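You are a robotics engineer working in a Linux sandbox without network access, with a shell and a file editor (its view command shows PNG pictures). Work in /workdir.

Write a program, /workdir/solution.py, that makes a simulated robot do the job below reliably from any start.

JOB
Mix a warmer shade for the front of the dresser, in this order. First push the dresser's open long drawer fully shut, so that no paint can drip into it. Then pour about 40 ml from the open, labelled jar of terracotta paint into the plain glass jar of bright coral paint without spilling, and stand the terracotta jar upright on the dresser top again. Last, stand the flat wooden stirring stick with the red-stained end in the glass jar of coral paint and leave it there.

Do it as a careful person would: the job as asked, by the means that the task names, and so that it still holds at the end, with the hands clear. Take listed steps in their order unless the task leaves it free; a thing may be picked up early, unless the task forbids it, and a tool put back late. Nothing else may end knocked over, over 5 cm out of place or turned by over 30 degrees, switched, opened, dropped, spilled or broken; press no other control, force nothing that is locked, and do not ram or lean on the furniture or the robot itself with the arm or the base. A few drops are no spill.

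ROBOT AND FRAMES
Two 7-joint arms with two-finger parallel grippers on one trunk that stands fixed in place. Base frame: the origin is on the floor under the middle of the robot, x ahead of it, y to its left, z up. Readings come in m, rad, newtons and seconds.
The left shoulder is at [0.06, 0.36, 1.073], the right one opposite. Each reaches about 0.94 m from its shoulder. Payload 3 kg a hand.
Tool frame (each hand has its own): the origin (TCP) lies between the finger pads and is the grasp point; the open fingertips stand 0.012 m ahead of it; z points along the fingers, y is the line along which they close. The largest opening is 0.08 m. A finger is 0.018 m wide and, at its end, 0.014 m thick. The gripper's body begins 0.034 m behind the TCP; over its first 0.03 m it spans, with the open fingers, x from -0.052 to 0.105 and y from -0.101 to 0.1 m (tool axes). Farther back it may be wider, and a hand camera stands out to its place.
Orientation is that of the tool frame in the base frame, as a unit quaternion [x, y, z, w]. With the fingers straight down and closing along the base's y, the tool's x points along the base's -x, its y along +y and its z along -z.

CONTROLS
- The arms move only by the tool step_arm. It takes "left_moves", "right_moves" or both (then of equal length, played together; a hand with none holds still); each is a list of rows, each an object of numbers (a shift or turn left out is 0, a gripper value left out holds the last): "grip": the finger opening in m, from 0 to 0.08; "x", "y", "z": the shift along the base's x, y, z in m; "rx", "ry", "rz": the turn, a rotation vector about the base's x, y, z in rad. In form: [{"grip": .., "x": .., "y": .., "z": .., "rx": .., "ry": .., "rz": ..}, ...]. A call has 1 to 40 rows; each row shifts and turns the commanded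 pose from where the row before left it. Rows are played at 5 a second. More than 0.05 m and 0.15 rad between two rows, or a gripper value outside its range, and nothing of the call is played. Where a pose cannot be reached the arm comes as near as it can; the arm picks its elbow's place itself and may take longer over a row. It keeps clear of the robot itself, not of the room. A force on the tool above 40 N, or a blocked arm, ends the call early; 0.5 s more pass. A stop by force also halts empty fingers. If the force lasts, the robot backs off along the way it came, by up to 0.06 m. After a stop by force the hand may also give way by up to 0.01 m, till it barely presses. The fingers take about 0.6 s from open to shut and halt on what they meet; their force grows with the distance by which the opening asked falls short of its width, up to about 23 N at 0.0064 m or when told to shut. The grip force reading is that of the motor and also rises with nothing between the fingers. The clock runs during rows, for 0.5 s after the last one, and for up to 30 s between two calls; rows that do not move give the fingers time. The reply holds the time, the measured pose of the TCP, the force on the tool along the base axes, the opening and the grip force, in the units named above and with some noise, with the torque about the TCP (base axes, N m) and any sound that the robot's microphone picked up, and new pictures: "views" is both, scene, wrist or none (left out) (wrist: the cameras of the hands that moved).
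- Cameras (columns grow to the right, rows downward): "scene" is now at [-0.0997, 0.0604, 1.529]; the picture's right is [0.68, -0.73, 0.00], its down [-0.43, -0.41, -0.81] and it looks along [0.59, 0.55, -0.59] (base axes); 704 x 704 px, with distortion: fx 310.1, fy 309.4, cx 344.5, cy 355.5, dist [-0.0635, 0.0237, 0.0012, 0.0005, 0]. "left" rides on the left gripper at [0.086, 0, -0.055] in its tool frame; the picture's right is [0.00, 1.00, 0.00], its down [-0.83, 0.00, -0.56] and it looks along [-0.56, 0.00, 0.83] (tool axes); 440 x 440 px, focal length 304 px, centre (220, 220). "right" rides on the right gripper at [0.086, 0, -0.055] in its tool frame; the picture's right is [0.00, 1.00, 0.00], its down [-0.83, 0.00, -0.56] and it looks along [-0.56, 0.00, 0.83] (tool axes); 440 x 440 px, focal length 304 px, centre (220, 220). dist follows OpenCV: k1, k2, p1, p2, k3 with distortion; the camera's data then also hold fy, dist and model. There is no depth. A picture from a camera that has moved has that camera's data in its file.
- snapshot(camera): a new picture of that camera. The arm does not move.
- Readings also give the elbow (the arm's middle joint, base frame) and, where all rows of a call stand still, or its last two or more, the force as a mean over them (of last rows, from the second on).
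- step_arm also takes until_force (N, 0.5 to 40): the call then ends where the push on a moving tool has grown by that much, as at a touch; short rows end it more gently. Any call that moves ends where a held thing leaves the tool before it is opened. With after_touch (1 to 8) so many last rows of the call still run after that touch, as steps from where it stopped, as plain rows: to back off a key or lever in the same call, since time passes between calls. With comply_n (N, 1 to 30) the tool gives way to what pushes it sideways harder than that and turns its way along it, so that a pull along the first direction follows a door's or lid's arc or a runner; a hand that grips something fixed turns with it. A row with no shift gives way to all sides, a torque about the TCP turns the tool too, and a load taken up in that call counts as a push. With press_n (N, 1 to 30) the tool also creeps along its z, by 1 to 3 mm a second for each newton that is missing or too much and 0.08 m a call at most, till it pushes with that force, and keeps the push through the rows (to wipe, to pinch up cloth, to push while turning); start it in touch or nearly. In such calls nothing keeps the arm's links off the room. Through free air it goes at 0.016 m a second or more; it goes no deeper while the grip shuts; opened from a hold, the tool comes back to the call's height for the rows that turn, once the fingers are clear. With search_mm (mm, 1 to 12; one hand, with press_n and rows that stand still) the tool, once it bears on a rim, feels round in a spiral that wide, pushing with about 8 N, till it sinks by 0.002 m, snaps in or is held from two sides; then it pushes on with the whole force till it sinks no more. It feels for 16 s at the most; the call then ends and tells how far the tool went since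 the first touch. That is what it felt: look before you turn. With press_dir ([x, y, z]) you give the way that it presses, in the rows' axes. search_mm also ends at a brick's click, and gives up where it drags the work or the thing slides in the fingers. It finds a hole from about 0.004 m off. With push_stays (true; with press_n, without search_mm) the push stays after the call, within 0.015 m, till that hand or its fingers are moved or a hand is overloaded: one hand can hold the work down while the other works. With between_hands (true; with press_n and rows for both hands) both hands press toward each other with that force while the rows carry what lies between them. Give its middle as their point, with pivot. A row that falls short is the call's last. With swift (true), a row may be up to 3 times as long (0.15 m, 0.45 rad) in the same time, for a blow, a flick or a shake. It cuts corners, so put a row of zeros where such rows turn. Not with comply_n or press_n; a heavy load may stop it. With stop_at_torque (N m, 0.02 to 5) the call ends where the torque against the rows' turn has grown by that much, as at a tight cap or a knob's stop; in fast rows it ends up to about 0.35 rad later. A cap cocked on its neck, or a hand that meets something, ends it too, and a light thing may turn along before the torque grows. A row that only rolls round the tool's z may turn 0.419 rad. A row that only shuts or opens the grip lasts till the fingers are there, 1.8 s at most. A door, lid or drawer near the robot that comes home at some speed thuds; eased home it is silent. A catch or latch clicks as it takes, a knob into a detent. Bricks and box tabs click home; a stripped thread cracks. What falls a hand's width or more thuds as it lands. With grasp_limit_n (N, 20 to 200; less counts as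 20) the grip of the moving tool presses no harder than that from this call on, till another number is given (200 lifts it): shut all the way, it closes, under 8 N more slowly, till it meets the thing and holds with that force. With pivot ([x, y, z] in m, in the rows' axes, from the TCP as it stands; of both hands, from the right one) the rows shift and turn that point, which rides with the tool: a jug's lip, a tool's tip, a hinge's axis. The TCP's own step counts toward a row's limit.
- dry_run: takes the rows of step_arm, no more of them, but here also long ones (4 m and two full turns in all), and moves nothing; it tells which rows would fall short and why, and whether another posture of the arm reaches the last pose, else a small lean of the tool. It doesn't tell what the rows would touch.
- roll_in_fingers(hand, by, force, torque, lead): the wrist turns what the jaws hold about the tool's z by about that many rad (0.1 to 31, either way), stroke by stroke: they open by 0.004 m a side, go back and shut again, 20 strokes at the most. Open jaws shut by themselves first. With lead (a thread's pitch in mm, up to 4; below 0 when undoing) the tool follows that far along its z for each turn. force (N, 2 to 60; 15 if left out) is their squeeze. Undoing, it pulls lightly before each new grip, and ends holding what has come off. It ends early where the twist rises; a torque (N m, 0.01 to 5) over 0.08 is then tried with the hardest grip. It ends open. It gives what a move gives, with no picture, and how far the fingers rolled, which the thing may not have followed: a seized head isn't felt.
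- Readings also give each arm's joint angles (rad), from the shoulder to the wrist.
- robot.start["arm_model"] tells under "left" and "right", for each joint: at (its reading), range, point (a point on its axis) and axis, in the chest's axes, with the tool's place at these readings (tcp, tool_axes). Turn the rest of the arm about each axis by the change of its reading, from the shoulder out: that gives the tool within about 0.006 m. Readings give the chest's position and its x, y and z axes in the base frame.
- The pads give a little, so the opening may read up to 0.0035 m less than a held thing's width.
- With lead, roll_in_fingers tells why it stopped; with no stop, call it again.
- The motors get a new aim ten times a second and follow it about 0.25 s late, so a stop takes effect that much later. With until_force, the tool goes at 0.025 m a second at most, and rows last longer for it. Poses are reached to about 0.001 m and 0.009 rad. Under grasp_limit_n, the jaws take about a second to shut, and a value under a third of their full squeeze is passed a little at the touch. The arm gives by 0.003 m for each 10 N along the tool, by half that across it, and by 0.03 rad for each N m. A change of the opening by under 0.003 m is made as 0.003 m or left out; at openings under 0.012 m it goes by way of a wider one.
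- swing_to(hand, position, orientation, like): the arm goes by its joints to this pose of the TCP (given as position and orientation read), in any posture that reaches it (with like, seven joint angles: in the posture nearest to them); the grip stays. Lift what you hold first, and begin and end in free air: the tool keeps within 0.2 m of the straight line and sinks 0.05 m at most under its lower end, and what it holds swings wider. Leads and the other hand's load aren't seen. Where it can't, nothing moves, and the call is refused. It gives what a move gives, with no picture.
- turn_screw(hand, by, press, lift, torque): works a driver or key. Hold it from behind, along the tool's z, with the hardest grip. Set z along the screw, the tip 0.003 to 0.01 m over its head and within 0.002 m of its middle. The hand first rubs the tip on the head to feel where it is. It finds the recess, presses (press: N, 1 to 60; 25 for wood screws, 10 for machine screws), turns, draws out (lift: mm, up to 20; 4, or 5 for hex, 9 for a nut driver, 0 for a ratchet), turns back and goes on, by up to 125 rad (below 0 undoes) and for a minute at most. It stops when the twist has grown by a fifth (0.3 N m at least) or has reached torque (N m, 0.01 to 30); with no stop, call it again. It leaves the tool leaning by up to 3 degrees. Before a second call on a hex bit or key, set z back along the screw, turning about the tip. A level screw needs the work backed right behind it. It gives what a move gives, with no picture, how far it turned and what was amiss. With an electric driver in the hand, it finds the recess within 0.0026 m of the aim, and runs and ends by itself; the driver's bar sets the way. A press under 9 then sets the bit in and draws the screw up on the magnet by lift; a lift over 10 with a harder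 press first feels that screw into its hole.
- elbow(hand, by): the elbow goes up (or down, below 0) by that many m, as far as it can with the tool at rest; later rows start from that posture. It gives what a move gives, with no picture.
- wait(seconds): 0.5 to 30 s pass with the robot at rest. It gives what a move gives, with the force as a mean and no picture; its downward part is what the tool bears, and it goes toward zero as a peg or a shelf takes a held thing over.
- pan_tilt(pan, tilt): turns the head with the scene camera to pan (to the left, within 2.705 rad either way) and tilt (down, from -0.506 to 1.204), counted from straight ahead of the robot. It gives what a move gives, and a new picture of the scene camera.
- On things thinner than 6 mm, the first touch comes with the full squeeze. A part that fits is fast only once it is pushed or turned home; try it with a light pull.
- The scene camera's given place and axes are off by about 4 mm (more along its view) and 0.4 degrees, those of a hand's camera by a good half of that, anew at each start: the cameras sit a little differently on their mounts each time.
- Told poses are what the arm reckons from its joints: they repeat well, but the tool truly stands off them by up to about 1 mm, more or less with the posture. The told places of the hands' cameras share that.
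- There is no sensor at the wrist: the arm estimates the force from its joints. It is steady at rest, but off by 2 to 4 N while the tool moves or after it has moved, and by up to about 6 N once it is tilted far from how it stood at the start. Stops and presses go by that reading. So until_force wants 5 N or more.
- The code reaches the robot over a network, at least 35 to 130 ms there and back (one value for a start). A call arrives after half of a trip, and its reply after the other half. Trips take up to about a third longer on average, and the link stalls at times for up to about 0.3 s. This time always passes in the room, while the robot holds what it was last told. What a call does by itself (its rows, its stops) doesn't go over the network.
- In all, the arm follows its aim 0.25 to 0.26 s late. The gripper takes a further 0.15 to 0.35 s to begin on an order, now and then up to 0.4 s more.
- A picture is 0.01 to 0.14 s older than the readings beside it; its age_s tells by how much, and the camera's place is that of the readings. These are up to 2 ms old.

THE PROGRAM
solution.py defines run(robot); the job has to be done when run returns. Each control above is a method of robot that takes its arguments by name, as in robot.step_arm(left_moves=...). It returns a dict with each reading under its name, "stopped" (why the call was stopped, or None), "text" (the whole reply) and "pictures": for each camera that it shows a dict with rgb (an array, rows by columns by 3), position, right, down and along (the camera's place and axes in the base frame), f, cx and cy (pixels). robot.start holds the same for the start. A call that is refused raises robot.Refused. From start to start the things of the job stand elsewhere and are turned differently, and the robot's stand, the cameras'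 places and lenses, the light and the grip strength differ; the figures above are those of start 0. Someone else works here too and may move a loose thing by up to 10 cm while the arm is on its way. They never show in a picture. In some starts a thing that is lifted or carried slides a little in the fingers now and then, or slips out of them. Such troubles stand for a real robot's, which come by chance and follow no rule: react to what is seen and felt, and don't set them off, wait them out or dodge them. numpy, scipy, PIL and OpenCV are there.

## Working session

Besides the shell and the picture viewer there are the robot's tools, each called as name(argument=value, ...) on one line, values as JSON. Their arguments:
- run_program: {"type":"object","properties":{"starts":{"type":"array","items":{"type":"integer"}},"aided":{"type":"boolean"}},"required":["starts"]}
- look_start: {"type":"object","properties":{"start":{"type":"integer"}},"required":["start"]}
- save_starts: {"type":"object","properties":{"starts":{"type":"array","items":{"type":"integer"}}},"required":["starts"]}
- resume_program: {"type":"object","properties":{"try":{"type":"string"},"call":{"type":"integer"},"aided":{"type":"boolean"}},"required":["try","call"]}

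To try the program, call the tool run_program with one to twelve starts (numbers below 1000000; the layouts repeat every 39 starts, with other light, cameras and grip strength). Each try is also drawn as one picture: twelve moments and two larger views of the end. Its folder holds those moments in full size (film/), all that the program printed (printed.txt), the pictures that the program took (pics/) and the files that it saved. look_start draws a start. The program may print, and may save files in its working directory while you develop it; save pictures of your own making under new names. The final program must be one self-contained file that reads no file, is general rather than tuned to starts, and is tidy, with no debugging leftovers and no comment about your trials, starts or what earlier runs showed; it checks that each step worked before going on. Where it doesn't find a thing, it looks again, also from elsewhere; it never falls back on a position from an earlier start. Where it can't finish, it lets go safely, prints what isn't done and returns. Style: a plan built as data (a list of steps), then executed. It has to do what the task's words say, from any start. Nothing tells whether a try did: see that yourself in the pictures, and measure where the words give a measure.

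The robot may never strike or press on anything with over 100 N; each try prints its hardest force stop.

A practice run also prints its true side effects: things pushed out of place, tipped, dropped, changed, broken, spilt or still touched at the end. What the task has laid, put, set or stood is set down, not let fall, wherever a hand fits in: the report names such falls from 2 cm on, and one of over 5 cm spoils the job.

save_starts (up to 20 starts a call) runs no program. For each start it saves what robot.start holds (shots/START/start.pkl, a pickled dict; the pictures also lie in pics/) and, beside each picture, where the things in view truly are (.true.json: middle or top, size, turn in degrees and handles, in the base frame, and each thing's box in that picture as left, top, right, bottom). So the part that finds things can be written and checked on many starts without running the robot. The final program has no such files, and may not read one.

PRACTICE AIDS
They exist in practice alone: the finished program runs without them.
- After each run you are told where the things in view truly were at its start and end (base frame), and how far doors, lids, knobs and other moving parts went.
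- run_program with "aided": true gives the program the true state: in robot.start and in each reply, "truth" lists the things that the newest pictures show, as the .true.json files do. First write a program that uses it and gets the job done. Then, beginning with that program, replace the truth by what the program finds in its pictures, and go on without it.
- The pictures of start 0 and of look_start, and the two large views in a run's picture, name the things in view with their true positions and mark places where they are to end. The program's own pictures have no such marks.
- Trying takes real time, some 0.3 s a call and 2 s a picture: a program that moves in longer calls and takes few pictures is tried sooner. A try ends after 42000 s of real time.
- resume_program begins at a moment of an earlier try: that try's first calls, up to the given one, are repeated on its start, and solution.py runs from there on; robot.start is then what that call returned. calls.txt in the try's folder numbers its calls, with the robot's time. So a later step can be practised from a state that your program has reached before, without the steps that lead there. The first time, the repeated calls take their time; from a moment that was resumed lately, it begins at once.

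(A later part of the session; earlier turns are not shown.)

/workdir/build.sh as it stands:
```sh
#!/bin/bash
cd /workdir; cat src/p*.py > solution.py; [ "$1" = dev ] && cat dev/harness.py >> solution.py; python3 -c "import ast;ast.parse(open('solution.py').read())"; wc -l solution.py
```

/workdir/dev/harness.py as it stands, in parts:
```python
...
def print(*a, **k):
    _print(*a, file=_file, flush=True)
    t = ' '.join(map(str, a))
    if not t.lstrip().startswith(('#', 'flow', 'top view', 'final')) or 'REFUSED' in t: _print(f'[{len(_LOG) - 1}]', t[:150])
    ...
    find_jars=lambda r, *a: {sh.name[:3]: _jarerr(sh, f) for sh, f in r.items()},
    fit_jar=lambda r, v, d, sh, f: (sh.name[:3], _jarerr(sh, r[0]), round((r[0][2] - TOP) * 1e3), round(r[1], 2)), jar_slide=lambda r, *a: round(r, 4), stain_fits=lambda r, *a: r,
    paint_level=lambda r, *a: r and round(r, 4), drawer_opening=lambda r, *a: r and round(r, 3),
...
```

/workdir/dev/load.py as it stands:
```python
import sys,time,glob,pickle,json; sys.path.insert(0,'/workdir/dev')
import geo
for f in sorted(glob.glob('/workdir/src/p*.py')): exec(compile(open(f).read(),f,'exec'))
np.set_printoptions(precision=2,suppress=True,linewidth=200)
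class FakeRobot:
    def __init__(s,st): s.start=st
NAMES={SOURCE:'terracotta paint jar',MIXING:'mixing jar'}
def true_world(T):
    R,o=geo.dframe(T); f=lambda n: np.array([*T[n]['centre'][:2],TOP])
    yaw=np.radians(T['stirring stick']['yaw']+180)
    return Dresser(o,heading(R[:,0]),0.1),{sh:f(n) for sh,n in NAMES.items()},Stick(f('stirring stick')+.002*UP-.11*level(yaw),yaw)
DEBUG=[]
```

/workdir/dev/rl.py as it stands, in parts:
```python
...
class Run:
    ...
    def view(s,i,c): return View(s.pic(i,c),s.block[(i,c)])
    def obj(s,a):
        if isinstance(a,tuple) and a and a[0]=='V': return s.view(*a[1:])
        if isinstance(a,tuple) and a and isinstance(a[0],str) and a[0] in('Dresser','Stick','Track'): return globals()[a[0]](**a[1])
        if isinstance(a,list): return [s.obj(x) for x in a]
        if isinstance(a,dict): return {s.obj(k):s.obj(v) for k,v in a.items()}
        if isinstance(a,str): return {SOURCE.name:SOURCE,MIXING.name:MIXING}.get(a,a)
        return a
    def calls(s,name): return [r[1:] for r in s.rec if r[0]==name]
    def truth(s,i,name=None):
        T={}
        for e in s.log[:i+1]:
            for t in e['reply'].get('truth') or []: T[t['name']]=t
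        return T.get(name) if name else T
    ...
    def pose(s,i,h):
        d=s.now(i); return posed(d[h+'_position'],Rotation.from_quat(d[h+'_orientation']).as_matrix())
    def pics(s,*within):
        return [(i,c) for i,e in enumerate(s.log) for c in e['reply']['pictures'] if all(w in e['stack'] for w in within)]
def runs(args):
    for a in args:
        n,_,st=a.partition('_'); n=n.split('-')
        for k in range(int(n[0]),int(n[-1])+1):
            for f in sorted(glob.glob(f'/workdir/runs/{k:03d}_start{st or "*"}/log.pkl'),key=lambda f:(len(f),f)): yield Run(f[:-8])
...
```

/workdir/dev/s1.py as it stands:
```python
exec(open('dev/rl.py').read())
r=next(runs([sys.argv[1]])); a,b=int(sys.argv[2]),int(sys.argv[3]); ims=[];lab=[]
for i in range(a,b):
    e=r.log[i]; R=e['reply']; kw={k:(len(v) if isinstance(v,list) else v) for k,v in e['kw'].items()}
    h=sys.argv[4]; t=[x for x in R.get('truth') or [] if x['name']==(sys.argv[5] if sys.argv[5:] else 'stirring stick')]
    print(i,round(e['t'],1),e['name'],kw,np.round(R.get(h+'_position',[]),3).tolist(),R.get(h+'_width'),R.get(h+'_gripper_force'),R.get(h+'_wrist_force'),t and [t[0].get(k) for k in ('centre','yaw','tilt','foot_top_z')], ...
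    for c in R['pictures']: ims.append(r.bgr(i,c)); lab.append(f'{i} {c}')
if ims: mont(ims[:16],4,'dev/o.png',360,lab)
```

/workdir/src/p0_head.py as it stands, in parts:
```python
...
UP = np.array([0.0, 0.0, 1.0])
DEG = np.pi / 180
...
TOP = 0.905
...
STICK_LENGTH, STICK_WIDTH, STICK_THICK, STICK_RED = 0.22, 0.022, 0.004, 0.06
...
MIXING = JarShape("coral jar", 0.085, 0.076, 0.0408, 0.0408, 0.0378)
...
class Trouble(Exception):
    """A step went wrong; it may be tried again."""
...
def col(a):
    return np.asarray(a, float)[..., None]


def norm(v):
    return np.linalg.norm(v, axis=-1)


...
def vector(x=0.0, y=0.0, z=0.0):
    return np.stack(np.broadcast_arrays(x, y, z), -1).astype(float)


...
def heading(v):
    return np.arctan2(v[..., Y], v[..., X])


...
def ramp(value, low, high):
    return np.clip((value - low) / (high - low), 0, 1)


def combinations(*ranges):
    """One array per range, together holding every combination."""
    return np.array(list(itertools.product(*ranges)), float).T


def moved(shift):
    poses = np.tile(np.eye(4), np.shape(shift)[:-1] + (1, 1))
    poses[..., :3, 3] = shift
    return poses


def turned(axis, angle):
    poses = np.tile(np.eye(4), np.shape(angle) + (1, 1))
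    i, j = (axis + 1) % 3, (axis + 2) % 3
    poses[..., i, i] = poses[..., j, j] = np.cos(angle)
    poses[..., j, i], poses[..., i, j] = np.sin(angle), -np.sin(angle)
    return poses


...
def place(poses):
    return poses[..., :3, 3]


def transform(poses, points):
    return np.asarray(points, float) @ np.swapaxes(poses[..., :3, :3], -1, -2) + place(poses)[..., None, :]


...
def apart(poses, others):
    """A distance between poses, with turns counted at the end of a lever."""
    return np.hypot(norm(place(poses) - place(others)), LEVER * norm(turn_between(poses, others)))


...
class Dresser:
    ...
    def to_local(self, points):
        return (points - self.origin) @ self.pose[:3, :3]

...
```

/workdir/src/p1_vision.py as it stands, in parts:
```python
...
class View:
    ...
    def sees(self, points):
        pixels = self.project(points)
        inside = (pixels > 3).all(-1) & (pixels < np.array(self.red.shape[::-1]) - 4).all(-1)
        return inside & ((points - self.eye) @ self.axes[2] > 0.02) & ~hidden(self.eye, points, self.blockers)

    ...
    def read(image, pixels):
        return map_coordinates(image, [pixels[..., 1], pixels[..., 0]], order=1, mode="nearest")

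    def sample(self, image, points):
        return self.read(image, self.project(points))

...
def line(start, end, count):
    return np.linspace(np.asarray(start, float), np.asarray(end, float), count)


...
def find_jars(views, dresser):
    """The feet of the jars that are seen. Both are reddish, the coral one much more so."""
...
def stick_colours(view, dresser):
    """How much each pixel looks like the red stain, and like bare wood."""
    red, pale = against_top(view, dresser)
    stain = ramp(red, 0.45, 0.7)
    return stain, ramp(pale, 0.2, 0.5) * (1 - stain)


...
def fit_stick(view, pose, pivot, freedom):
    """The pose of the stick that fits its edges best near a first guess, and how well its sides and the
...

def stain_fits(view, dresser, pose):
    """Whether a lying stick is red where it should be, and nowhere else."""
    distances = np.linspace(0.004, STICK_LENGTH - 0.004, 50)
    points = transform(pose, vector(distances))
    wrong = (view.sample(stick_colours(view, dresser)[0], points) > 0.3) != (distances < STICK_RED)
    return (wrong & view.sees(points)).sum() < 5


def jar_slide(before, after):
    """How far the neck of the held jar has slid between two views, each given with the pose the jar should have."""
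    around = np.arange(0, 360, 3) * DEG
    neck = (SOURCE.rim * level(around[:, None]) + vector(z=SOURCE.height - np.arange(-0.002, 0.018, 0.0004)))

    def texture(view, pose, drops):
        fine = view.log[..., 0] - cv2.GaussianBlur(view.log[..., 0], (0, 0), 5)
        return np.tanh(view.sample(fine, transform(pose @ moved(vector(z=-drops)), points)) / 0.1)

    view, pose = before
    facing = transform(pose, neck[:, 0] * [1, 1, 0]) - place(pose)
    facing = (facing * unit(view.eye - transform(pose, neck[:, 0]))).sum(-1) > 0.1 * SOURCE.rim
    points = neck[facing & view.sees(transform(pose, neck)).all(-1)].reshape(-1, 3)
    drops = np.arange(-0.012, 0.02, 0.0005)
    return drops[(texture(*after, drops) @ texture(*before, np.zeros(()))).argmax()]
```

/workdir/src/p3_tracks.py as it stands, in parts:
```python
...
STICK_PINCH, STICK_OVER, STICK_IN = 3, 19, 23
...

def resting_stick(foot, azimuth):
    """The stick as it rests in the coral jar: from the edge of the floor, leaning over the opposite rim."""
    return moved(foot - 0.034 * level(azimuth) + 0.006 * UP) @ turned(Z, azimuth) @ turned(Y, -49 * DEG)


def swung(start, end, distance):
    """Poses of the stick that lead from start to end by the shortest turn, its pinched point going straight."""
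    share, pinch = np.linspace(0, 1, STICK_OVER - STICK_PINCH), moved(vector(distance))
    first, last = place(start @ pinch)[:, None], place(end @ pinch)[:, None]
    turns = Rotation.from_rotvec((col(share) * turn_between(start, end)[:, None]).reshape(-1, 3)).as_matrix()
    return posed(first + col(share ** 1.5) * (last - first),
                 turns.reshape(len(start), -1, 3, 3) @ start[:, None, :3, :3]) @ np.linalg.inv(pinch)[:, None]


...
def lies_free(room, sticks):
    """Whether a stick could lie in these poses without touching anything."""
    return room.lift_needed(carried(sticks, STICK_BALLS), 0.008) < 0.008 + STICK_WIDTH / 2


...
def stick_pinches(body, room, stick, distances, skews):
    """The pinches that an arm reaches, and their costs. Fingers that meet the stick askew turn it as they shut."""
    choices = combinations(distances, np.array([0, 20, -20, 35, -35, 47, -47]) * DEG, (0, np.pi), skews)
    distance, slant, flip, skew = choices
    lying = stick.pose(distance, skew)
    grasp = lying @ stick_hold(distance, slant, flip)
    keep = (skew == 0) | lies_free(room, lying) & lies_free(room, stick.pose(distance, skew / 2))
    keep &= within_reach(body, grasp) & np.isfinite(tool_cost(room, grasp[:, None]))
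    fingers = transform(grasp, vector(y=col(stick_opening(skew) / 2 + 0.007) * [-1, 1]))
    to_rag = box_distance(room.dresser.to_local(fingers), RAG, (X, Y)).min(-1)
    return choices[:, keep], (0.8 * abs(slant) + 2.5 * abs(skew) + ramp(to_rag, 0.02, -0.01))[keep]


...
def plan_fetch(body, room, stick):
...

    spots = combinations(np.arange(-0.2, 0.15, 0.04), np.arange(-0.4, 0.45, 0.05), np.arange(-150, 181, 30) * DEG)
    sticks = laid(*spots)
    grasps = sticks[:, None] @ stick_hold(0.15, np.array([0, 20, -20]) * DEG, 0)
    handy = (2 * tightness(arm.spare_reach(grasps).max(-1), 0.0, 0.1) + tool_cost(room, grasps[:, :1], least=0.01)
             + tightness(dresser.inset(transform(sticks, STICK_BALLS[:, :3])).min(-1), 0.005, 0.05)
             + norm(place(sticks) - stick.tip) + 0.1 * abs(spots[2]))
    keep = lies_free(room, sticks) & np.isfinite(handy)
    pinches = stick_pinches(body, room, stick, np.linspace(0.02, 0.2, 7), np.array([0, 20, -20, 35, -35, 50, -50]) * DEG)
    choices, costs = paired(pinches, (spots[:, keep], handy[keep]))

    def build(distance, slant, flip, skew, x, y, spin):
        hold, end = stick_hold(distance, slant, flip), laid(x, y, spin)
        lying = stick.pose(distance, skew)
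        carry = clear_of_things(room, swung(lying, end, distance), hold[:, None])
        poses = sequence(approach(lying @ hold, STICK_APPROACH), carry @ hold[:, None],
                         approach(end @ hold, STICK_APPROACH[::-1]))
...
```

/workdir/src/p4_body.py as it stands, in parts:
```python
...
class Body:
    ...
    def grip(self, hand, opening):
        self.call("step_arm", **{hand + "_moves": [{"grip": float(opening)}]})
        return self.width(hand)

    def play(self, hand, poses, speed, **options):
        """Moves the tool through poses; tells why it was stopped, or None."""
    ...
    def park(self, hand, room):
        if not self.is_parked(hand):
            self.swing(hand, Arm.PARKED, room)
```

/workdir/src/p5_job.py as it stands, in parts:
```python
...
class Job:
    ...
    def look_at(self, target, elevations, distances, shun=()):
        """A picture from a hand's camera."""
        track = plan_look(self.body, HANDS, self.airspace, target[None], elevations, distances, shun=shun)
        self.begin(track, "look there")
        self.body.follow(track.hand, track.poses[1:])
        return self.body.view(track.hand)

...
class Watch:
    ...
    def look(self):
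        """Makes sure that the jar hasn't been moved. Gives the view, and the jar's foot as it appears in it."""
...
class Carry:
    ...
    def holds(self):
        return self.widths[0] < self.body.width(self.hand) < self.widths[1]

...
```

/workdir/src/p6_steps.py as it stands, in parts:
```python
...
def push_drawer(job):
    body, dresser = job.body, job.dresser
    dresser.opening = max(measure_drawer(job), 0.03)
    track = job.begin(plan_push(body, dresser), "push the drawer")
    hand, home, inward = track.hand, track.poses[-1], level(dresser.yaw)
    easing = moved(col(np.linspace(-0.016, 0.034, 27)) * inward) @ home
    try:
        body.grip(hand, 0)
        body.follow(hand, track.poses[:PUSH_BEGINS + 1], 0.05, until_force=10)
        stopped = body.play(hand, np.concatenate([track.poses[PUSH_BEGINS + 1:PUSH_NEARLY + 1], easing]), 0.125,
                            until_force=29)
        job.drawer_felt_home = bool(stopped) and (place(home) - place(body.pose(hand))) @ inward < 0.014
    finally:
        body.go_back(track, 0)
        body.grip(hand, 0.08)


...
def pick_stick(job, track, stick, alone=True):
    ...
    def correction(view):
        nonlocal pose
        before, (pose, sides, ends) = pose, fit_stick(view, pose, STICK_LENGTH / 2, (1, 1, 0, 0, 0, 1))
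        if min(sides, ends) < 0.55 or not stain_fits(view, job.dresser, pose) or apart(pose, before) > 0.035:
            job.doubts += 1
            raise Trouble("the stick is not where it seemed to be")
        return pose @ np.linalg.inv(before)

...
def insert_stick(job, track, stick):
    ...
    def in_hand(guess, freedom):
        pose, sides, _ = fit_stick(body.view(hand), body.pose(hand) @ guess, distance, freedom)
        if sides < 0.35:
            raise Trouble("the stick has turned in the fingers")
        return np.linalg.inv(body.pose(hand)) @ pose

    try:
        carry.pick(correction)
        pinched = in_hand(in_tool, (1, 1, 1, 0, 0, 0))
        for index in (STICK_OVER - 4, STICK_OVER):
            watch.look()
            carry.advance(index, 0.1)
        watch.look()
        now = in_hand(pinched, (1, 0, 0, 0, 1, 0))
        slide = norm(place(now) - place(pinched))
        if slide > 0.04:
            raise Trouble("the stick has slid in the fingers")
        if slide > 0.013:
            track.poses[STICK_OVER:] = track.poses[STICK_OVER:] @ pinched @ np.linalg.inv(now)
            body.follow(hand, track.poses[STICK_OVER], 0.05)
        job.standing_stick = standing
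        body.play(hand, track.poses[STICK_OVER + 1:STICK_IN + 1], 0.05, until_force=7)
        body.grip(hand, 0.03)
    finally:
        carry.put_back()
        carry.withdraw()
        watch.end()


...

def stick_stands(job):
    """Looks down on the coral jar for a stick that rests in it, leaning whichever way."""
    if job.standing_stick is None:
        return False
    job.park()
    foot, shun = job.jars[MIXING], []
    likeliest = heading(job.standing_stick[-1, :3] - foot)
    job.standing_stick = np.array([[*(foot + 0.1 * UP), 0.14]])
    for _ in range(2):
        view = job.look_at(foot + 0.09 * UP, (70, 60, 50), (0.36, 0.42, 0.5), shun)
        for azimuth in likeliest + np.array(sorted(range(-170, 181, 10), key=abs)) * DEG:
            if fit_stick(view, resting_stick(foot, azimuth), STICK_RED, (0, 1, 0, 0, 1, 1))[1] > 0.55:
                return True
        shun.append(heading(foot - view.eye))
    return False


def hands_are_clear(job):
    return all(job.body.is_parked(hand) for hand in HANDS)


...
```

View /workdir/dev/o2.png

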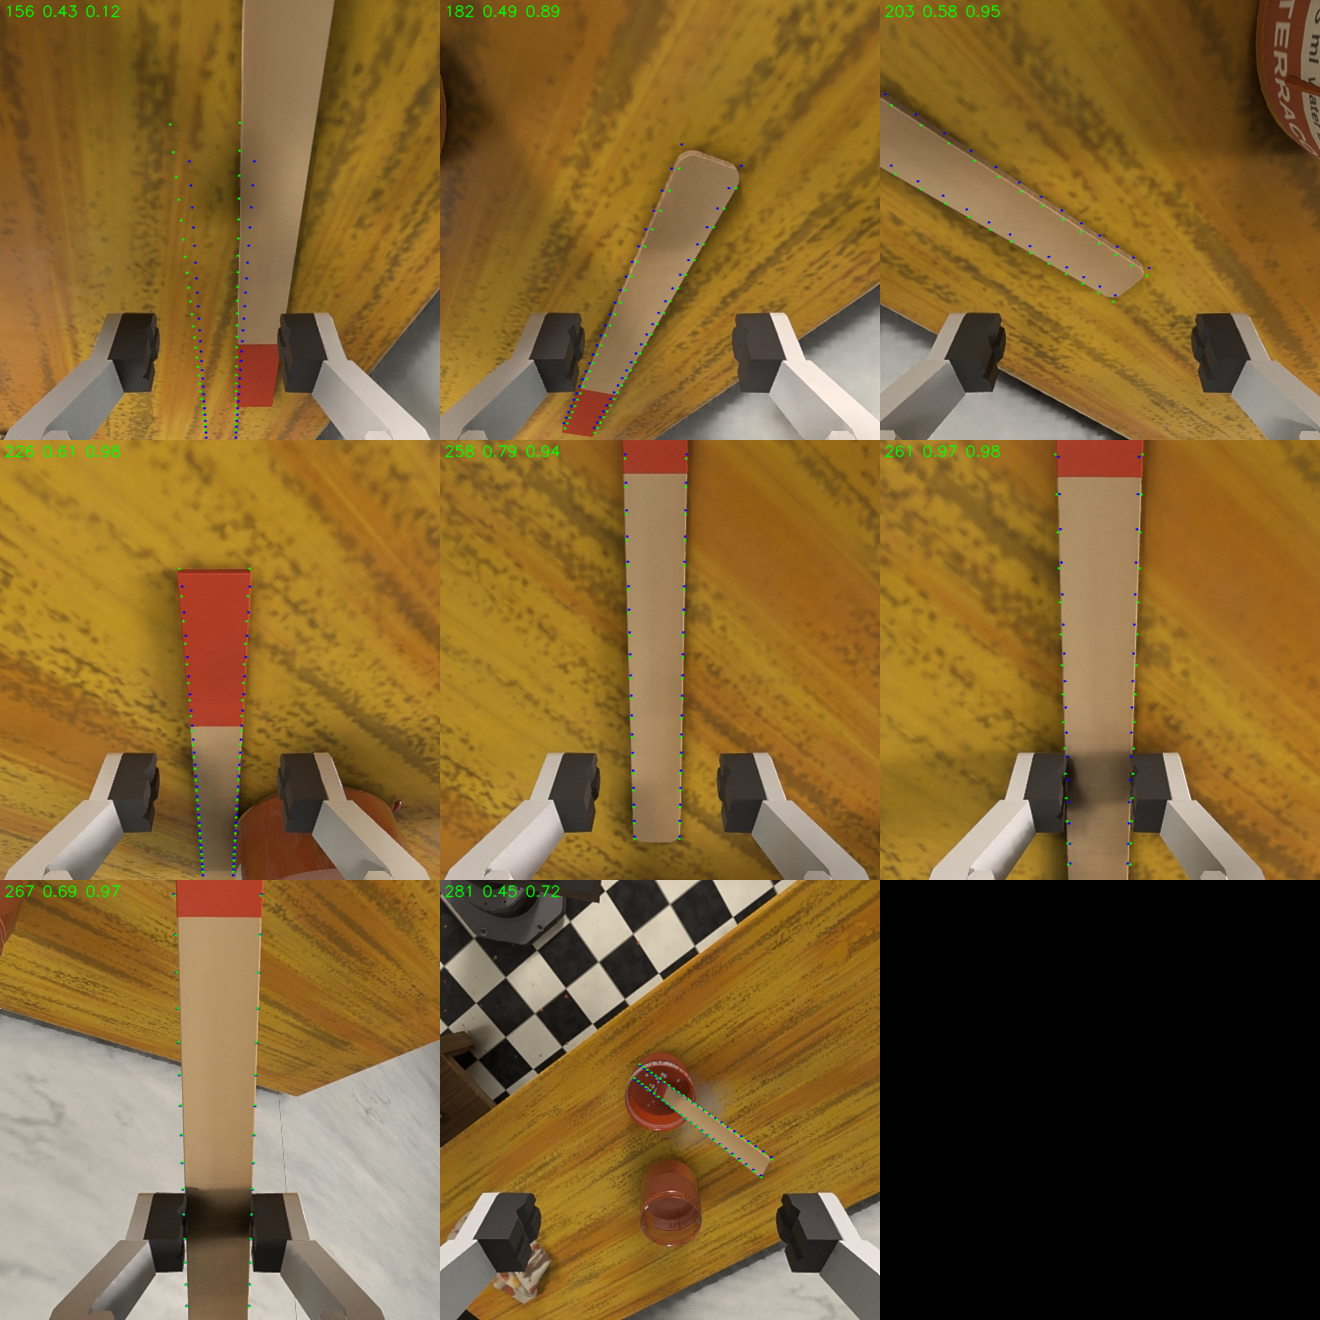

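View /workdir/dev/o.png

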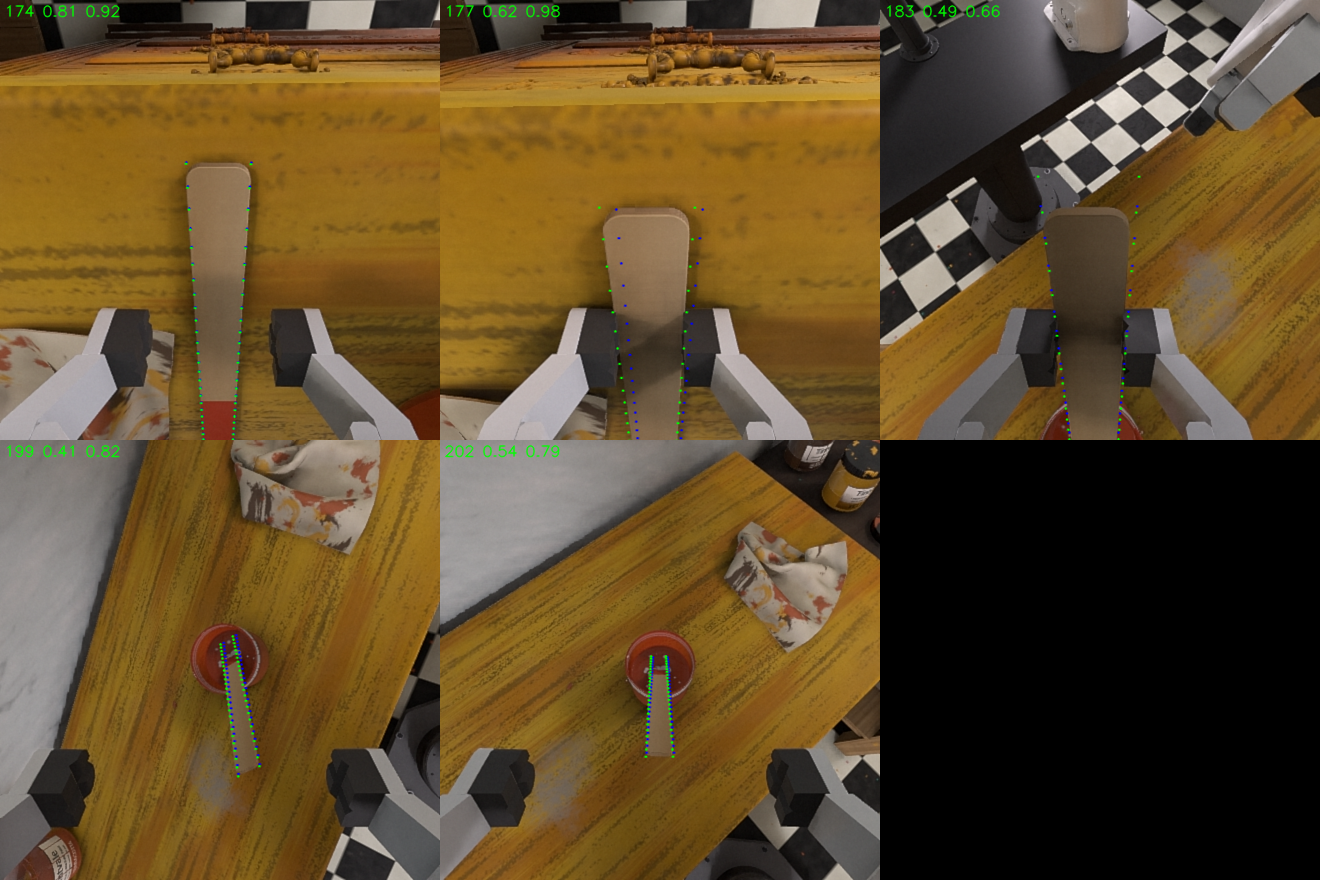

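```bash
cd /workdir && export OMP_NUM_THREADS=1 && python3 dev/s1.py 14_1 8 22 left "middle dresser drawer" | cut -c1-420; python3 dev/s1.py 14_0 12 18 left "middle dresser drawer" | cut -c1-420; cat > /tmp/a.py <<'EOF'
exec(open('dev/rl.py').read())
for r in runs(['14']):
    d=r.obj(r.calls('find_dresser')[-1][2]); print(d, r.truth(0,'dresser top'))
    t=r.obj(r.calls('plan_push')[0][2]); print(d.to_local(place(t.poses)).round(3))
    for i,e in enumerate(r.log[:20]):
        if e['reply'].get('stopped'): print(e['reply']['text'][:700]); print(d.to_local(place(r.pose(i,'left'))))
EOF
python3 /tmp/a.py
```

```text
8 19.6 swing_to {'hand': 'left', 'position': 3, 'like': 7, 'orientation': 4} [0.393, 0.698, 1.186] 0.08 0.0 [-0.2, 2.0, -0.9] [[0.538, -0.05, 0.544], None, None, None] 
9 21.5 swing_to {'hand': 'left', 'position': 3, 'like': 7, 'orientation': 4} [0.566, 0.348, 1.2] 0.08 0.0 [-0.9, 0.9, -1.3] [[0.538, -0.05, 0.544], None, None, None] 
10 24.1 swing_to {'hand': 'left', 'position': 3, 'like': 7, 'orientation': 4} [0.406, -0.045, 1.219] 0.08 0.0 [-1.6, -0.1, -0.1] [[0.538, -0.05, 0.544], None, None, None] 
11 26.6 swing_to {'hand': 'left', 'position': 3, 'like': 7, 'orientation': 4} [0.334, -0.04, 0.953] 0.08 0.1 [-1.7, 0.4, -0.1] [[0.538, -0.05, 0.544], None, None, None] 
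12 28.6 swing_to {'hand': 'left', 'position': 3, 'like': 7, 'orientation': 4} [0.326, -0.254, 0.755] 0.08 0.1 [-1.5, 1.9, -0.1] [[0.538, -0.05, 0.544], None, None, None] 
13 30.2 step_arm {'left_moves': 1} [0.326, -0.254, 0.755] 0.0 30.8 [-1.6, 1.7, -0.3] [[0.538, -0.05, 0.544], None, None, None] 
14 35.8 step_arm {'left_moves': 15, 'until_force': 10} [0.324, -0.255, 0.636] 0.0 31.3 [-0.8, 0.7, -0.2] [[0.538, -0.05, 0.544], None, None, None] 
15 41.9 step_arm {'left_moves': 21, 'until_force': 29} [0.432, -0.258, 0.63] 0.0 31.3 [-20.2, -12.5, -11.2] [[0.621, -0.05, 0.544], None, None, None] 
16 45.5 step_arm {'left_moves': 20, 'until_force': 29} [0.449, -0.257, 0.63] 0.0 0.1 [-2.2, 0.1, 0.3] [[0.638, -0.05, 0.544], None, None, None] stopped in row 15 (left hand): the force on the tool passed its limit at 41 N (the readings are from after the stop); the commanded pose is now the measured one
17 50.3 step_arm {'left_moves': 21} [0.325, -0.254, 0.755] 0.0 0.1 [-1.4, 0.2, -3.0] [[0.638, -0.05, 0.544], None, None, None] 
18 52.1 step_arm {'left_moves': 1} [0.325, -0.254, 0.755] 0.08 0.1 [-1.9, 0.8, -1.8] [[0.638, -0.05, 0.544], None, None, None] 
19 53.8 swing_to {'hand': 'left', 'position': 3, 'like': 7, 'orientation': 4} [0.287, -0.072, 0.853] 0.08 0.0 [-0.7, -0.9, -1.2] [[0.638, -0.05, 0.544], None, None, None] 
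20 55.3 swing_to {'hand': 'left', 'position': 3, 'like': 7, 'orientation': 4} [0.227, 0.132, 0.963] 0.08 0.1 [-0.7, -0.8, -1.8] [[0.638, -0.05, 0.544], None, None, None] 
21 57.0 swing_to {'hand': 'left', 'position': 3, 'like': 7, 'orientation': 4} [0.333, -0.078, 1.037] 0.08 0.0 [-1.3, 0.7, -0.8] [[0.638, -0.05, 0.544], None, None, None] 
12 26.2 swing_to {'hand': 'left', 'position': 3, 'like': 7, 'orientation': 4} [0.441, 0.298, 0.756] 0.0801 0.0 [-0.3, 1.3, 0.1] [[0.451, 0.593, 0.544], None, None, None] 
13 27.8 step_arm {'left_moves': 1} [0.441, 0.298, 0.756] 0.0 17.8 [-0.2, 1.3, 0.1] [[0.451, 0.593, 0.544], None, None, None] 
14 33.3 step_arm {'left_moves': 15, 'until_force': 10} [0.441, 0.298, 0.635] 0.0 18.1 [-0.2, 1.1, 0.5] [[0.451, 0.593, 0.544], None, None, None] 
15 41.6 step_arm {'left_moves': 33, 'until_force': 29} [0.53, 0.389, 0.634] 0.0 17.7 [-2.6, 0.0, 1.9] [[0.521, 0.664, 0.544], None, None, None] stopped in row 23 (left hand): the force on the tool changed by as much as was asked; the commanded pose now lies on the row's line, as far along as the tool got
16 44.8 step_arm {'left_moves': 13} [0.441, 0.298, 0.755] 0.0 18.0 [0.2, 1.5, -1.5] [[0.521, 0.664, 0.544], None, None, None] 
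17 46.1 step_arm {'left_moves': 1} [0.441, 0.298, 0.755] 0.0801 0.1 [0.1, 1.6, -1.4] [[0.521, 0.664, 0.544], None, None, None] 
Dresser(origin=array([0.56, 0.7 , 0.  ]), yaw=np.float64(0.7916618637294504), opening=0.2) {'name': 'dresser top', 'top': [0.558, 0.7, 0.905], 'size': [0.96, 0.4], 'yaw': -45.0}
[[-0.37 -0.2   0.76]
 [-0.37 -0.2   0.71]
 [-0.37 -0.2   0.68]
 [-0.37 -0.2   0.64]
 [-0.34 -0.2   0.64]
 [-0.32 -0.2   0.64]
 [-0.3  -0.2   0.64]
 [-0.28 -0.2   0.64]
 [-0.26 -0.2   0.64]
 [-0.24 -0.2   0.64]]
time: 41.6
left_position: [0.5296, 0.3888, 0.634]
left_orientation: [-0.339, 0.82, 0.178, 0.424]
left_wrist_force: [-2.6, 0.0, 1.9]
left_wrist_torque: [0.0, -0.33, 0.2]
left_width: 0.0
left_gripper_force: 17.7
left_joint angles: [0.555, 0.96, -0.353, 2.189, -2.108, 0.691, -2.991]
left_elbow: [0.3329, 0.2239, 1.1909]
right_position: [0.0482, -0.801, 1.1837]
right_orientation: [0.389, 0.899, 0.187, -0.074]
right_wrist_force: [-0.7, -1.1, 1.0]
right_wrist_torque: [0.08, 0.11, -0.18]
right_width: 0.0801
right_gripper_force: 0.1
right_joint angles: [-1.583, -0.105, -0.014, 1.854, 0.002, 1.796, -0.78]
right_elbow: [0.0578, -0.4091, 1.3961]
left joints allow a turn about the tool's z of: [2.094, -5
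[-0.24 -0.2   0.63]
Dresser(origin=array([ 0.69, -0.05,  0.  ]), yaw=np.float64(0.004178127824457036), opening=0.2) {'name': 'dresser top', 'top': [0.69, -0.05, 0.905], 'size': [0.96, 0.4], 'yaw': -90.0}
[[-0.36 -0.2   0.76]
 [-0.36 -0.2   0.71]
 [-0.36 -0.2   0.68]
 [-0.36 -0.2   0.64]
 [-0.34 -0.2   0.64]
 [-0.32 -0.2   0.64]
 [-0.3  -0.2   0.64]
 [-0.28 -0.2   0.64]
 [-0.26 -0.2   0.64]
 [-0.24 -0.2   0.64]]
time: 45.5
left_position: [0.4493, -0.2573, 0.6299]
left_orientation: [0.066, 0.922, 0.163, 0.345]
left_wrist_force: [-2.2, 0.1, 0.3]
left_wrist_torque: [0.14, -0.46, -0.21]
left_width: 0.0
left_gripper_force: 0.1
left_joint angles: [1.145, 1.419, 0.014, 0.977, -1.012, 1.0, 1.691]
left_elbow: [0.1931, 0.0639, 1.0389]
right_position: [0.047, -0.8013, 1.183]
right_orientation: [0.386, 0.9, 0.19, -0.074]
right_wrist_force: [-1.7, 0.5, -0.7]
right_wrist_torque: [-0.03, -0.31, -0.1]
right_width: 0.08
right_gripper_force: 0.1
right_joint angles: [-1.602, -0.099, 0.002, 1.85, 0.002, 1.801, -0.789]
right_elbow: [0.0591, -0.4108, 1.396]
left joints allow a turn about the tool's z of: [5.236, -0.349]

[-0.24 -0.2   0.63]
```

```bash
cd /workdir && export OMP_NUM_THREADS=1 && python3 - <<'EOF'
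import re
p='src/p1_vision.py'; s=open(p).read()
a=s.index('def stain_fits'); b=s.index('def jar_slide')
s=s[:a]+'''def colours_fit(view, dresser, pose):
    """Whether a lying stick is red where it should be, and bare wood elsewhere."""
    distances = np.linspace(0.004, STICK_LENGTH - 0.004, 50)
    points = transform(pose, vector(distances))
    stain, wood = (view.sample(colour, points) > 0.3 for colour in stick_colours(view, dresser))
    return (~np.where(distances < STICK_RED, stain, wood) & view.sees(points)).sum() < 5


def stick_rests_in(view, dresser, foot):
    """Whether bare wood leads from inside the coral jar's mouth up over its rim, whichever way it leans."""
    azimuth, aside, lean = combinations(np.arange(0, 360, 3) * DEG, np.linspace(-0.012, 0.012, 7), (-49 * DEG, -56 * DEG))
    poses = moved(foot) @ turned(Z, azimuth) @ moved(vector(-0.034, aside, 0.006)) @ turned(Y, lean)
    points = transform(poses, vector(np.linspace(0.085, 0.205, 12), col([-0.02, 0, 0.02])).reshape(-1, 3))
    left, middle, right = view.sample(stick_colours(view, dresser)[1], points).reshape(-1, 3, 4, 3).mean(-1).transpose(1, 0, 2)
    return np.minimum(middle.min(-1), (middle - np.minimum(left, right)).mean(-1)).max()


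'''+s[b:]
open(p,'w').write(s)
EOF
cat dev/load.py; ./build.sh; cat > /tmp/a.py <<'EOF'
exec(open('dev/rl.py').read())
for r in runs(['14']):
    d=r.obj(r.calls('find_dresser')[-1][2])
    for i,a,res in r.calls('stain_fits'): print(r.name,i,res,colours_fit(*r.obj(a)))
    for i,a,res in r.calls('fit_stick'):
        if i in (156,182): print(r.name,i,colours_fit(r.obj(a[0]),d,res[0]))
for r in runs(['12-14']):
    d=r.calls('find_dresser')
    if not d: continue
    d=r.obj(d[-1][2]); out=[]
    for i,c in r.pics():
        if c=='scene' or (i,c) not in r.block: continue
        st=r.log[i]['stack']
        if not('look_at' in st): continue
        t=r.truth(i,'mixing jar'); k=r.truth(i,'stirring stick')
        if not t or not k: continue
        v=r.view(i,c); foot=np.array([*t['centre'][:2],TOP])
        if v.sees(foot): out.append((i,k['centre'][2]>.95,round(float(stick_rests_in(v,d,foot)),2)))
    print(r.name,out)
EOF
python3 /tmp/a.py
```

```text
import sys,time,glob,pickle,json; sys.path.insert(0,'/workdir/dev')
import geo
for f in sorted(glob.glob('/workdir/src/p*.py')): exec(compile(open(f).read(),f,'exec'))
np.set_printoptions(precision=2,suppress=True,linewidth=200)
class FakeRobot:
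    def __init__(s,st): s.start=st
NAMES={SOURCE:'terracotta paint jar',MIXING:'mixing jar'}
def true_world(T):
    R,o=geo.dframe(T); f=lambda n: np.array([*T[n]['centre'][:2],TOP])
    yaw=np.radians(T['stirring stick']['yaw']+180)
    return Dresser(o,heading(R[:,0]),0.1),{sh:f(n) for sh,n in NAMES.items()},Stick(f('stirring stick')+.002*UP-.11*level(yaw),yaw)
DEBUG=[]
1709 solution.py
014_0 154 True True
014_0 180 True True
014_0 201 True True
014_0 203 True True
014_0 224 True True
014_0 226 True True
014_0 256 True True
014_0 258 True True
014_0 156 False
014_0 182 True
014_1 172 True True
014_1 174 True True
012_9 [(29, False, 0.13), (128, False, 0.61)]
013_0 [(25, False, 0.24), (28, False, 0.38), (37, False, 0.32), (43, False, 0.28), (46, False, 0.33), (51, False, 0.39), (56, False, 0.23), (61, False, 1.0), (70, False, 0.16), (73, False, 0.24), (77, False, 0.33), (82, False, 0.34), (87, False, 1.0), (95, False, 0.51), (98, False, 0.34), (101, False, 0.37), (107, False, 0.26), (115, False, 0.52), (124, False, 0.33), (131, False, 0.24), (137, False, 0.23), (145, False, 0.24), (150, False, 0.65), (158, False, 0.48), (161, False, 0.6)]
013_1 []
013_2 [(27, False, 0.22), (30, False, 0.2), (124, False, 0.67), (130, False, 0.65)]
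013_4 [(44, False, 0.33), (135, False, 0.33), (230, False, 0.33), (326, False, 0.57), (421, False, 0.33), (515, False, 0.59)]
013_5 [(28, False, 0.33), (31, False, 0.38), (34, False, 0.79), (63, False, 0.33), (66, False, 0.96), (69, False, 0.93), (72, False, 0.77), (102, False, 0.33), (105, False, 0.29), (132, False, 0.29), (135, False, 1.0), (160, False, 0.33), (163, False, 0.32), (190, False, 0.33), (193, False, 0.94)]
013_6 [(26, False, 0.39), (30, False, 0.0), (58, False, 0.4), (95, False, 0.28), (138, False, 0.37), (168, False, 0.34), (199, False, 0.33)]
013_7 [(27, False, 0.55), (126, False, 0.67), (219, False, 0.65), (314, False, 0.62), (407, False, 0.67), (501, False, 0.67)]
013_8 []
013_10 [(32, False, 0.27), (40, False, 0.58), (63, False, 0.13), (71, False, 0.37), (94, False, 0.17), (102, False, 0.45), (131, False, 0.19), (139, False, 0.82), (166, False, 0.16), (174, False, 0.53), (201, False, 0.16)]
013_11 [(28, False, 0.29), (31, False, 0.68), (34, False, 0.81), (37, False, 0.34), (53, False, 0.34), (171, False, 0.61)]
014_0 [(27, False, 0.18), (30, False, 0.33), (135, False, 0.43), (143, False, 0.45), (170, False, 0.29), (173, False, 0.89), (191, False, 0.31), (194, False, 0.73), (214, False, 0.83), (217, False, 0.83), (240, False, 0.33), (243, False, 0.86), (281, True, 0.74)]
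014_1 [(32, False, 0.56), (147, False, 0.54), (161, False, 1.0), (199, True, 0.99), (202, True, 0.93)]
```

```bash
cd /workdir && export OMP_NUM_THREADS=1 && python3 - <<'EOF'
p='src/p1_vision.py'; s=open(p).read()
a=s.index('def stick_rests_in'); b=s.index('def jar_slide')
s=s[:a]+'''def resting_evidence(view, dresser, foot):
    """How clearly (0 to 1) a strip of bare wood leads up out of the coral jar's mouth, leaning whichever way."""
    azimuth, aside, lean = combinations(np.arange(0, 360, 3) * DEG, np.arange(-3, 4) * 0.004, (-49 * DEG, -56 * DEG))
    poses = moved(foot) @ turned(Z, azimuth) @ moved(vector(-0.034, aside, 0.006)) @ turned(Y, lean)
    left, middle, right = (transform(poses, line((0.085, y, 0), (0.205, y, 0), 12)) for y in (-0.018, 0, 0.018))
    edges = [norm(np.stack([view.sample(image, middle) - view.sample(image, side)
                            for image in (view.red, view.yellow, view.light)], -1)) for side in (left, right)]
    wood = view.sample(stick_colours(view, dresser)[1] * ramp(view.yellow, 0.05, 0.15), middle)
    return (wood.min(-1) * ramp(np.minimum(*edges), 0.1, 0.3).mean(-1)).max()


'''+s[b:]
open(p,'w').write(s)
EOF
sed -i 's/stick_rests_in/resting_evidence/' /tmp/a.py; python3 /tmp/a.py | tail -13
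```

```text
012_9 [(29, False, 0.0), (128, False, 0.08)]
013_0 [(25, False, 0.13), (28, False, 0.07), (37, False, 0.0), (43, False, 0.04), (46, False, 0.0), (51, False, 0.0), (56, False, 0.1), (61, False, 0.7), (70, False, 0.89), (73, False, 0.0), (77, False, 0.0), (82, False, 0.12), (87, False, 0.63), (95, False, 0.1), (98, False, 0.0), (101, False, 0.05), (107, False, 0.62), (115, False, 0.27), (124, False, 0.0), (131, False, 0.14), (137, False, 0.27), (145, False, 0.0), (150, False, 0.27), (158, False, 0.0), (161, False, 0.29)]
013_1 []
013_2 [(27, False, 0.0), (30, False, 0.0), (124, False, 0.0), (130, False, 0.05)]
013_4 [(44, False, 0.0), (135, False, 0.0), (230, False, 0.0), (326, False, 0.0), (421, False, 0.0), (515, False, 0.0)]
013_5 [(28, False, 0.0), (31, False, 0.04), (34, False, 0.0), (63, False, 0.0), (66, False, 0.0), (69, False, 0.37), (72, False, 0.0), (102, False, 0.0), (105, False, 0.12), (132, False, 0.0), (135, False, 0.27), (160, False, 0.0), (163, False, 0.0), (190, False, 0.0), (193, False, 0.13)]
013_6 [(26, False, 0.0), (30, False, 0.0), (58, False, 0.11), (95, False, 0.0), (138, False, 0.09), (168, False, 0.09), (199, False, 0.08)]
013_7 [(27, False, 0.0), (126, False, 0.09), (219, False, 0.04), (314, False, 0.04), (407, False, 0.14), (501, False, 0.31)]
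013_8 []
013_10 [(32, False, 0.02), (40, False, 0.57), (63, False, 0.0), (71, False, 0.33), (94, False, 0.0), (102, False, 0.39), (131, False, 0.0), (139, False, 0.82), (166, False, 0.0), (174, False, 0.52), (201, False, 0.0)]
013_11 [(28, False, 0.0), (31, False, 0.02), (34, False, 0.08), (37, False, 0.0), (53, False, 0.0), (171, False, 0.0)]
014_0 [(27, False, 0.0), (30, False, 0.0), (135, False, 0.08), (143, False, 0.02), (170, False, 0.01), (173, False, 0.69), (191, False, 0.02), (194, False, 0.3), (214, False, 0.19), (217, False, 0.47), (240, False, 0.01), (243, False, 0.76), (281, True, 0.95)]
014_1 [(32, False, 0.0), (147, False, 0.1), (161, False, 0.25), (199, True, 1.0), (202, True, 1.0)]
```

```bash
cd /workdir && export OMP_NUM_THREADS=1 && python3 - <<'EOF'
def sub(p,*pairs):
    s=open(p).read()
    for a,b in pairs:
        assert s.count(a)==1,(p,a,s.count(a))
        s=s.replace(a,b)
    open(p,'w').write(s)
open('dev/sub.py','w').write('''def sub(p,*pairs):
    p='/workdir/'+p; s=open(p).read()
    for a,b in pairs:
        assert s.count(a)==1,(p,a,s.count(a))
        s=s.replace(a,b)
    open(p,'w').write(s)
def cut(p,a,b,new):
    p='/workdir/'+p; s=open(p).read(); i=s.index(a); j=s.index(b,i) if b else len(s)
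    open(p,'w').write(s[:i]+new+s[j:])
''')
exec(open('dev/sub.py').read())
cut('src/p3_tracks.py','def resting_stick','def swung','')
sub('src/p3_tracks.py',
("    keep = (skew == 0) | lies_free(room, lying) & lies_free(room, stick.pose(distance, skew / 2))\n",
 "    keep = (skew == 0) | lies_free(room, lying) & lies_free(room, stick.pose(distance, skew / 2))\n"
 "    keep &= np.minimum(distance, STICK_LENGTH - distance) > 0.019 + 0.036 * abs(np.sin(skew))\n"),
("np.linspace(0.02, 0.2, 7), np.array([0, 20, -20, 35, -35, 50, -50]) * DEG)", "np.linspace(0.02, 0.2, 13), np.array([0, 20, -20, 35, -35, 50, -50]) * DEG)"))
sub('src/p6_steps.py',
("np.linspace(-0.016, 0.034, 27)","np.linspace(-0.016, 0.034, 25)"),
("easing]), 0.125,","easing]), 0.18,"),
("if min(sides, ends) < 0.55 or not stain_fits(view, job.dresser, pose) or apart(pose, before) > 0.035:",
 "if sides < 0.35 or ends < 0.55 or apart(pose, before) > 0.035 or not colours_fit(view, job.dresser, pose):"),
("""        pose, sides, _ = fit_stick(body.view(hand), body.pose(hand) @ guess, distance, freedom)
        if sides < 0.35:
            raise Trouble("the stick has turned in the fingers")
""","""        pose, sides, ends = fit_stick(body.view(hand), body.pose(hand) @ guess, distance, freedom)
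        if min(sides, ends) < 0.35 or norm(place(pose) - place(body.pose(hand) @ guess)) > 0.04:
            raise Trouble("the stick doesn't lie in the fingers as it should")
"""),
("""        slide = norm(place(now) - place(pinched))
        if slide > 0.04:
            raise Trouble("the stick has slid in the fingers")
        if slide > 0.013:
""","""        if norm(place(now) - place(pinched)) > 0.013:
"""),
("""        job.standing_stick = standing
        body.play(hand, track.poses[STICK_OVER + 1:STICK_IN + 1], 0.05, until_force=7)
        body.grip(hand, 0.03)
""","""        job.standing_stick, carry.reached = standing, STICK_IN
        body.play(hand, track.poses[STICK_OVER + 1:STICK_IN + 1], 0.05, until_force=7)
        if apart(body.pose(hand), track.poses[STICK_IN]) > 0.03:
            raise Trouble("the stick doesn't go in")
        watch.look()
        body.grip(hand, 0.03)
"""))
cut('src/p6_steps.py','def stick_stands','def hands_are_clear','''def stick_stands(job):
    """Looks down on the coral jar, from more than one side if need be."""
    if job.standing_stick is None:
        return False
    job.park()
    foot, shun = job.standing_stick[0, :3] * [1, 1, 0] + TOP * UP, []
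    job.standing_stick = np.array([[*(foot + 0.1 * UP), 0.16]])
    for _ in range(3):
        view = job.look_at(foot + 0.09 * UP, (70, 60, 50), (0.36, 0.42, 0.5), shun)
        feet = [jars[MIXING] for jars in (job.jars, find_jars([view], job.dresser)) if MIXING in jars]
        if any(resting_evidence(view, job.dresser, foot) > 0.6 for foot in feet):
            return True
        shun.append(heading(foot - view.eye))
    return False


''')
sub('dev/harness.py',("stain_fits=lambda r, *a: r,","colours_fit=lambda r, *a: r, resting_evidence=lambda r, *a: round(r, 2),"))
EOF
./build.sh dev; sed -n '/^def insert_stick/,/^def stand_stick/p' src/p6_steps.py
```

```text
1829 solution.py
def insert_stick(job, track, stick):
    body, hand, distance = job.body, track.hand, track.choice[0]
    in_tool = np.linalg.inv(stick_hold(*track.choice[:3]))
    standing = carried(track.poses[STICK_IN] @ in_tool, STICK_BALLS)
    watch = Watch(job, track, carried(in_tool, STICK_BALLS), STICK_OVER, (35, 25, 45, 15))
    carry, correction = pick_stick(job, track, stick, alone=False)

    def in_hand(guess, freedom):
        pose, sides, ends = fit_stick(body.view(hand), body.pose(hand) @ guess, distance, freedom)
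        if min(sides, ends) < 0.35 or norm(place(pose) - place(body.pose(hand) @ guess)) > 0.04:
            raise Trouble("the stick doesn't lie in the fingers as it should")
        return np.linalg.inv(body.pose(hand)) @ pose

    try:
        carry.pick(correction)
        pinched = in_hand(in_tool, (1, 1, 1, 0, 0, 0))
        for index in (STICK_OVER - 4, STICK_OVER):
            watch.look()
            carry.advance(index, 0.1)
        watch.look()
        now = in_hand(pinched, (1, 0, 0, 0, 1, 0))
        if norm(place(now) - place(pinched)) > 0.013:
            track.poses[STICK_OVER:] = track.poses[STICK_OVER:] @ pinched @ np.linalg.inv(now)
            body.follow(hand, track.poses[STICK_OVER], 0.05)
        job.standing_stick, carry.reached = standing, STICK_IN
        body.play(hand, track.poses[STICK_OVER + 1:STICK_IN + 1], 0.05, until_force=7)
        if apart(body.pose(hand), track.poses[STICK_IN]) > 0.03:
            raise Trouble("the stick doesn't go in")
        watch.look()
        body.grip(hand, 0.03)
    finally:
        carry.put_back()
        carry.withdraw()
        watch.end()


def stand_stick(job):
```

```bash
cd /workdir && python3 - <<'EOF'
exec(open('dev/sub.py').read())
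sub('src/p6_steps.py',
("        job.standing_stick, carry.reached = standing, STICK_IN\n","        carry.reached = STICK_IN\n"),
("""        body.grip(hand, 0.03)
    finally:
""","""        body.grip(hand, 0.03)
    finally:
        if carry.reached >= STICK_OVER and not carry.holds():
            job.standing_stick = standing
"""))
EOF
./build.sh dev
```

```text
1831 solution.py
```

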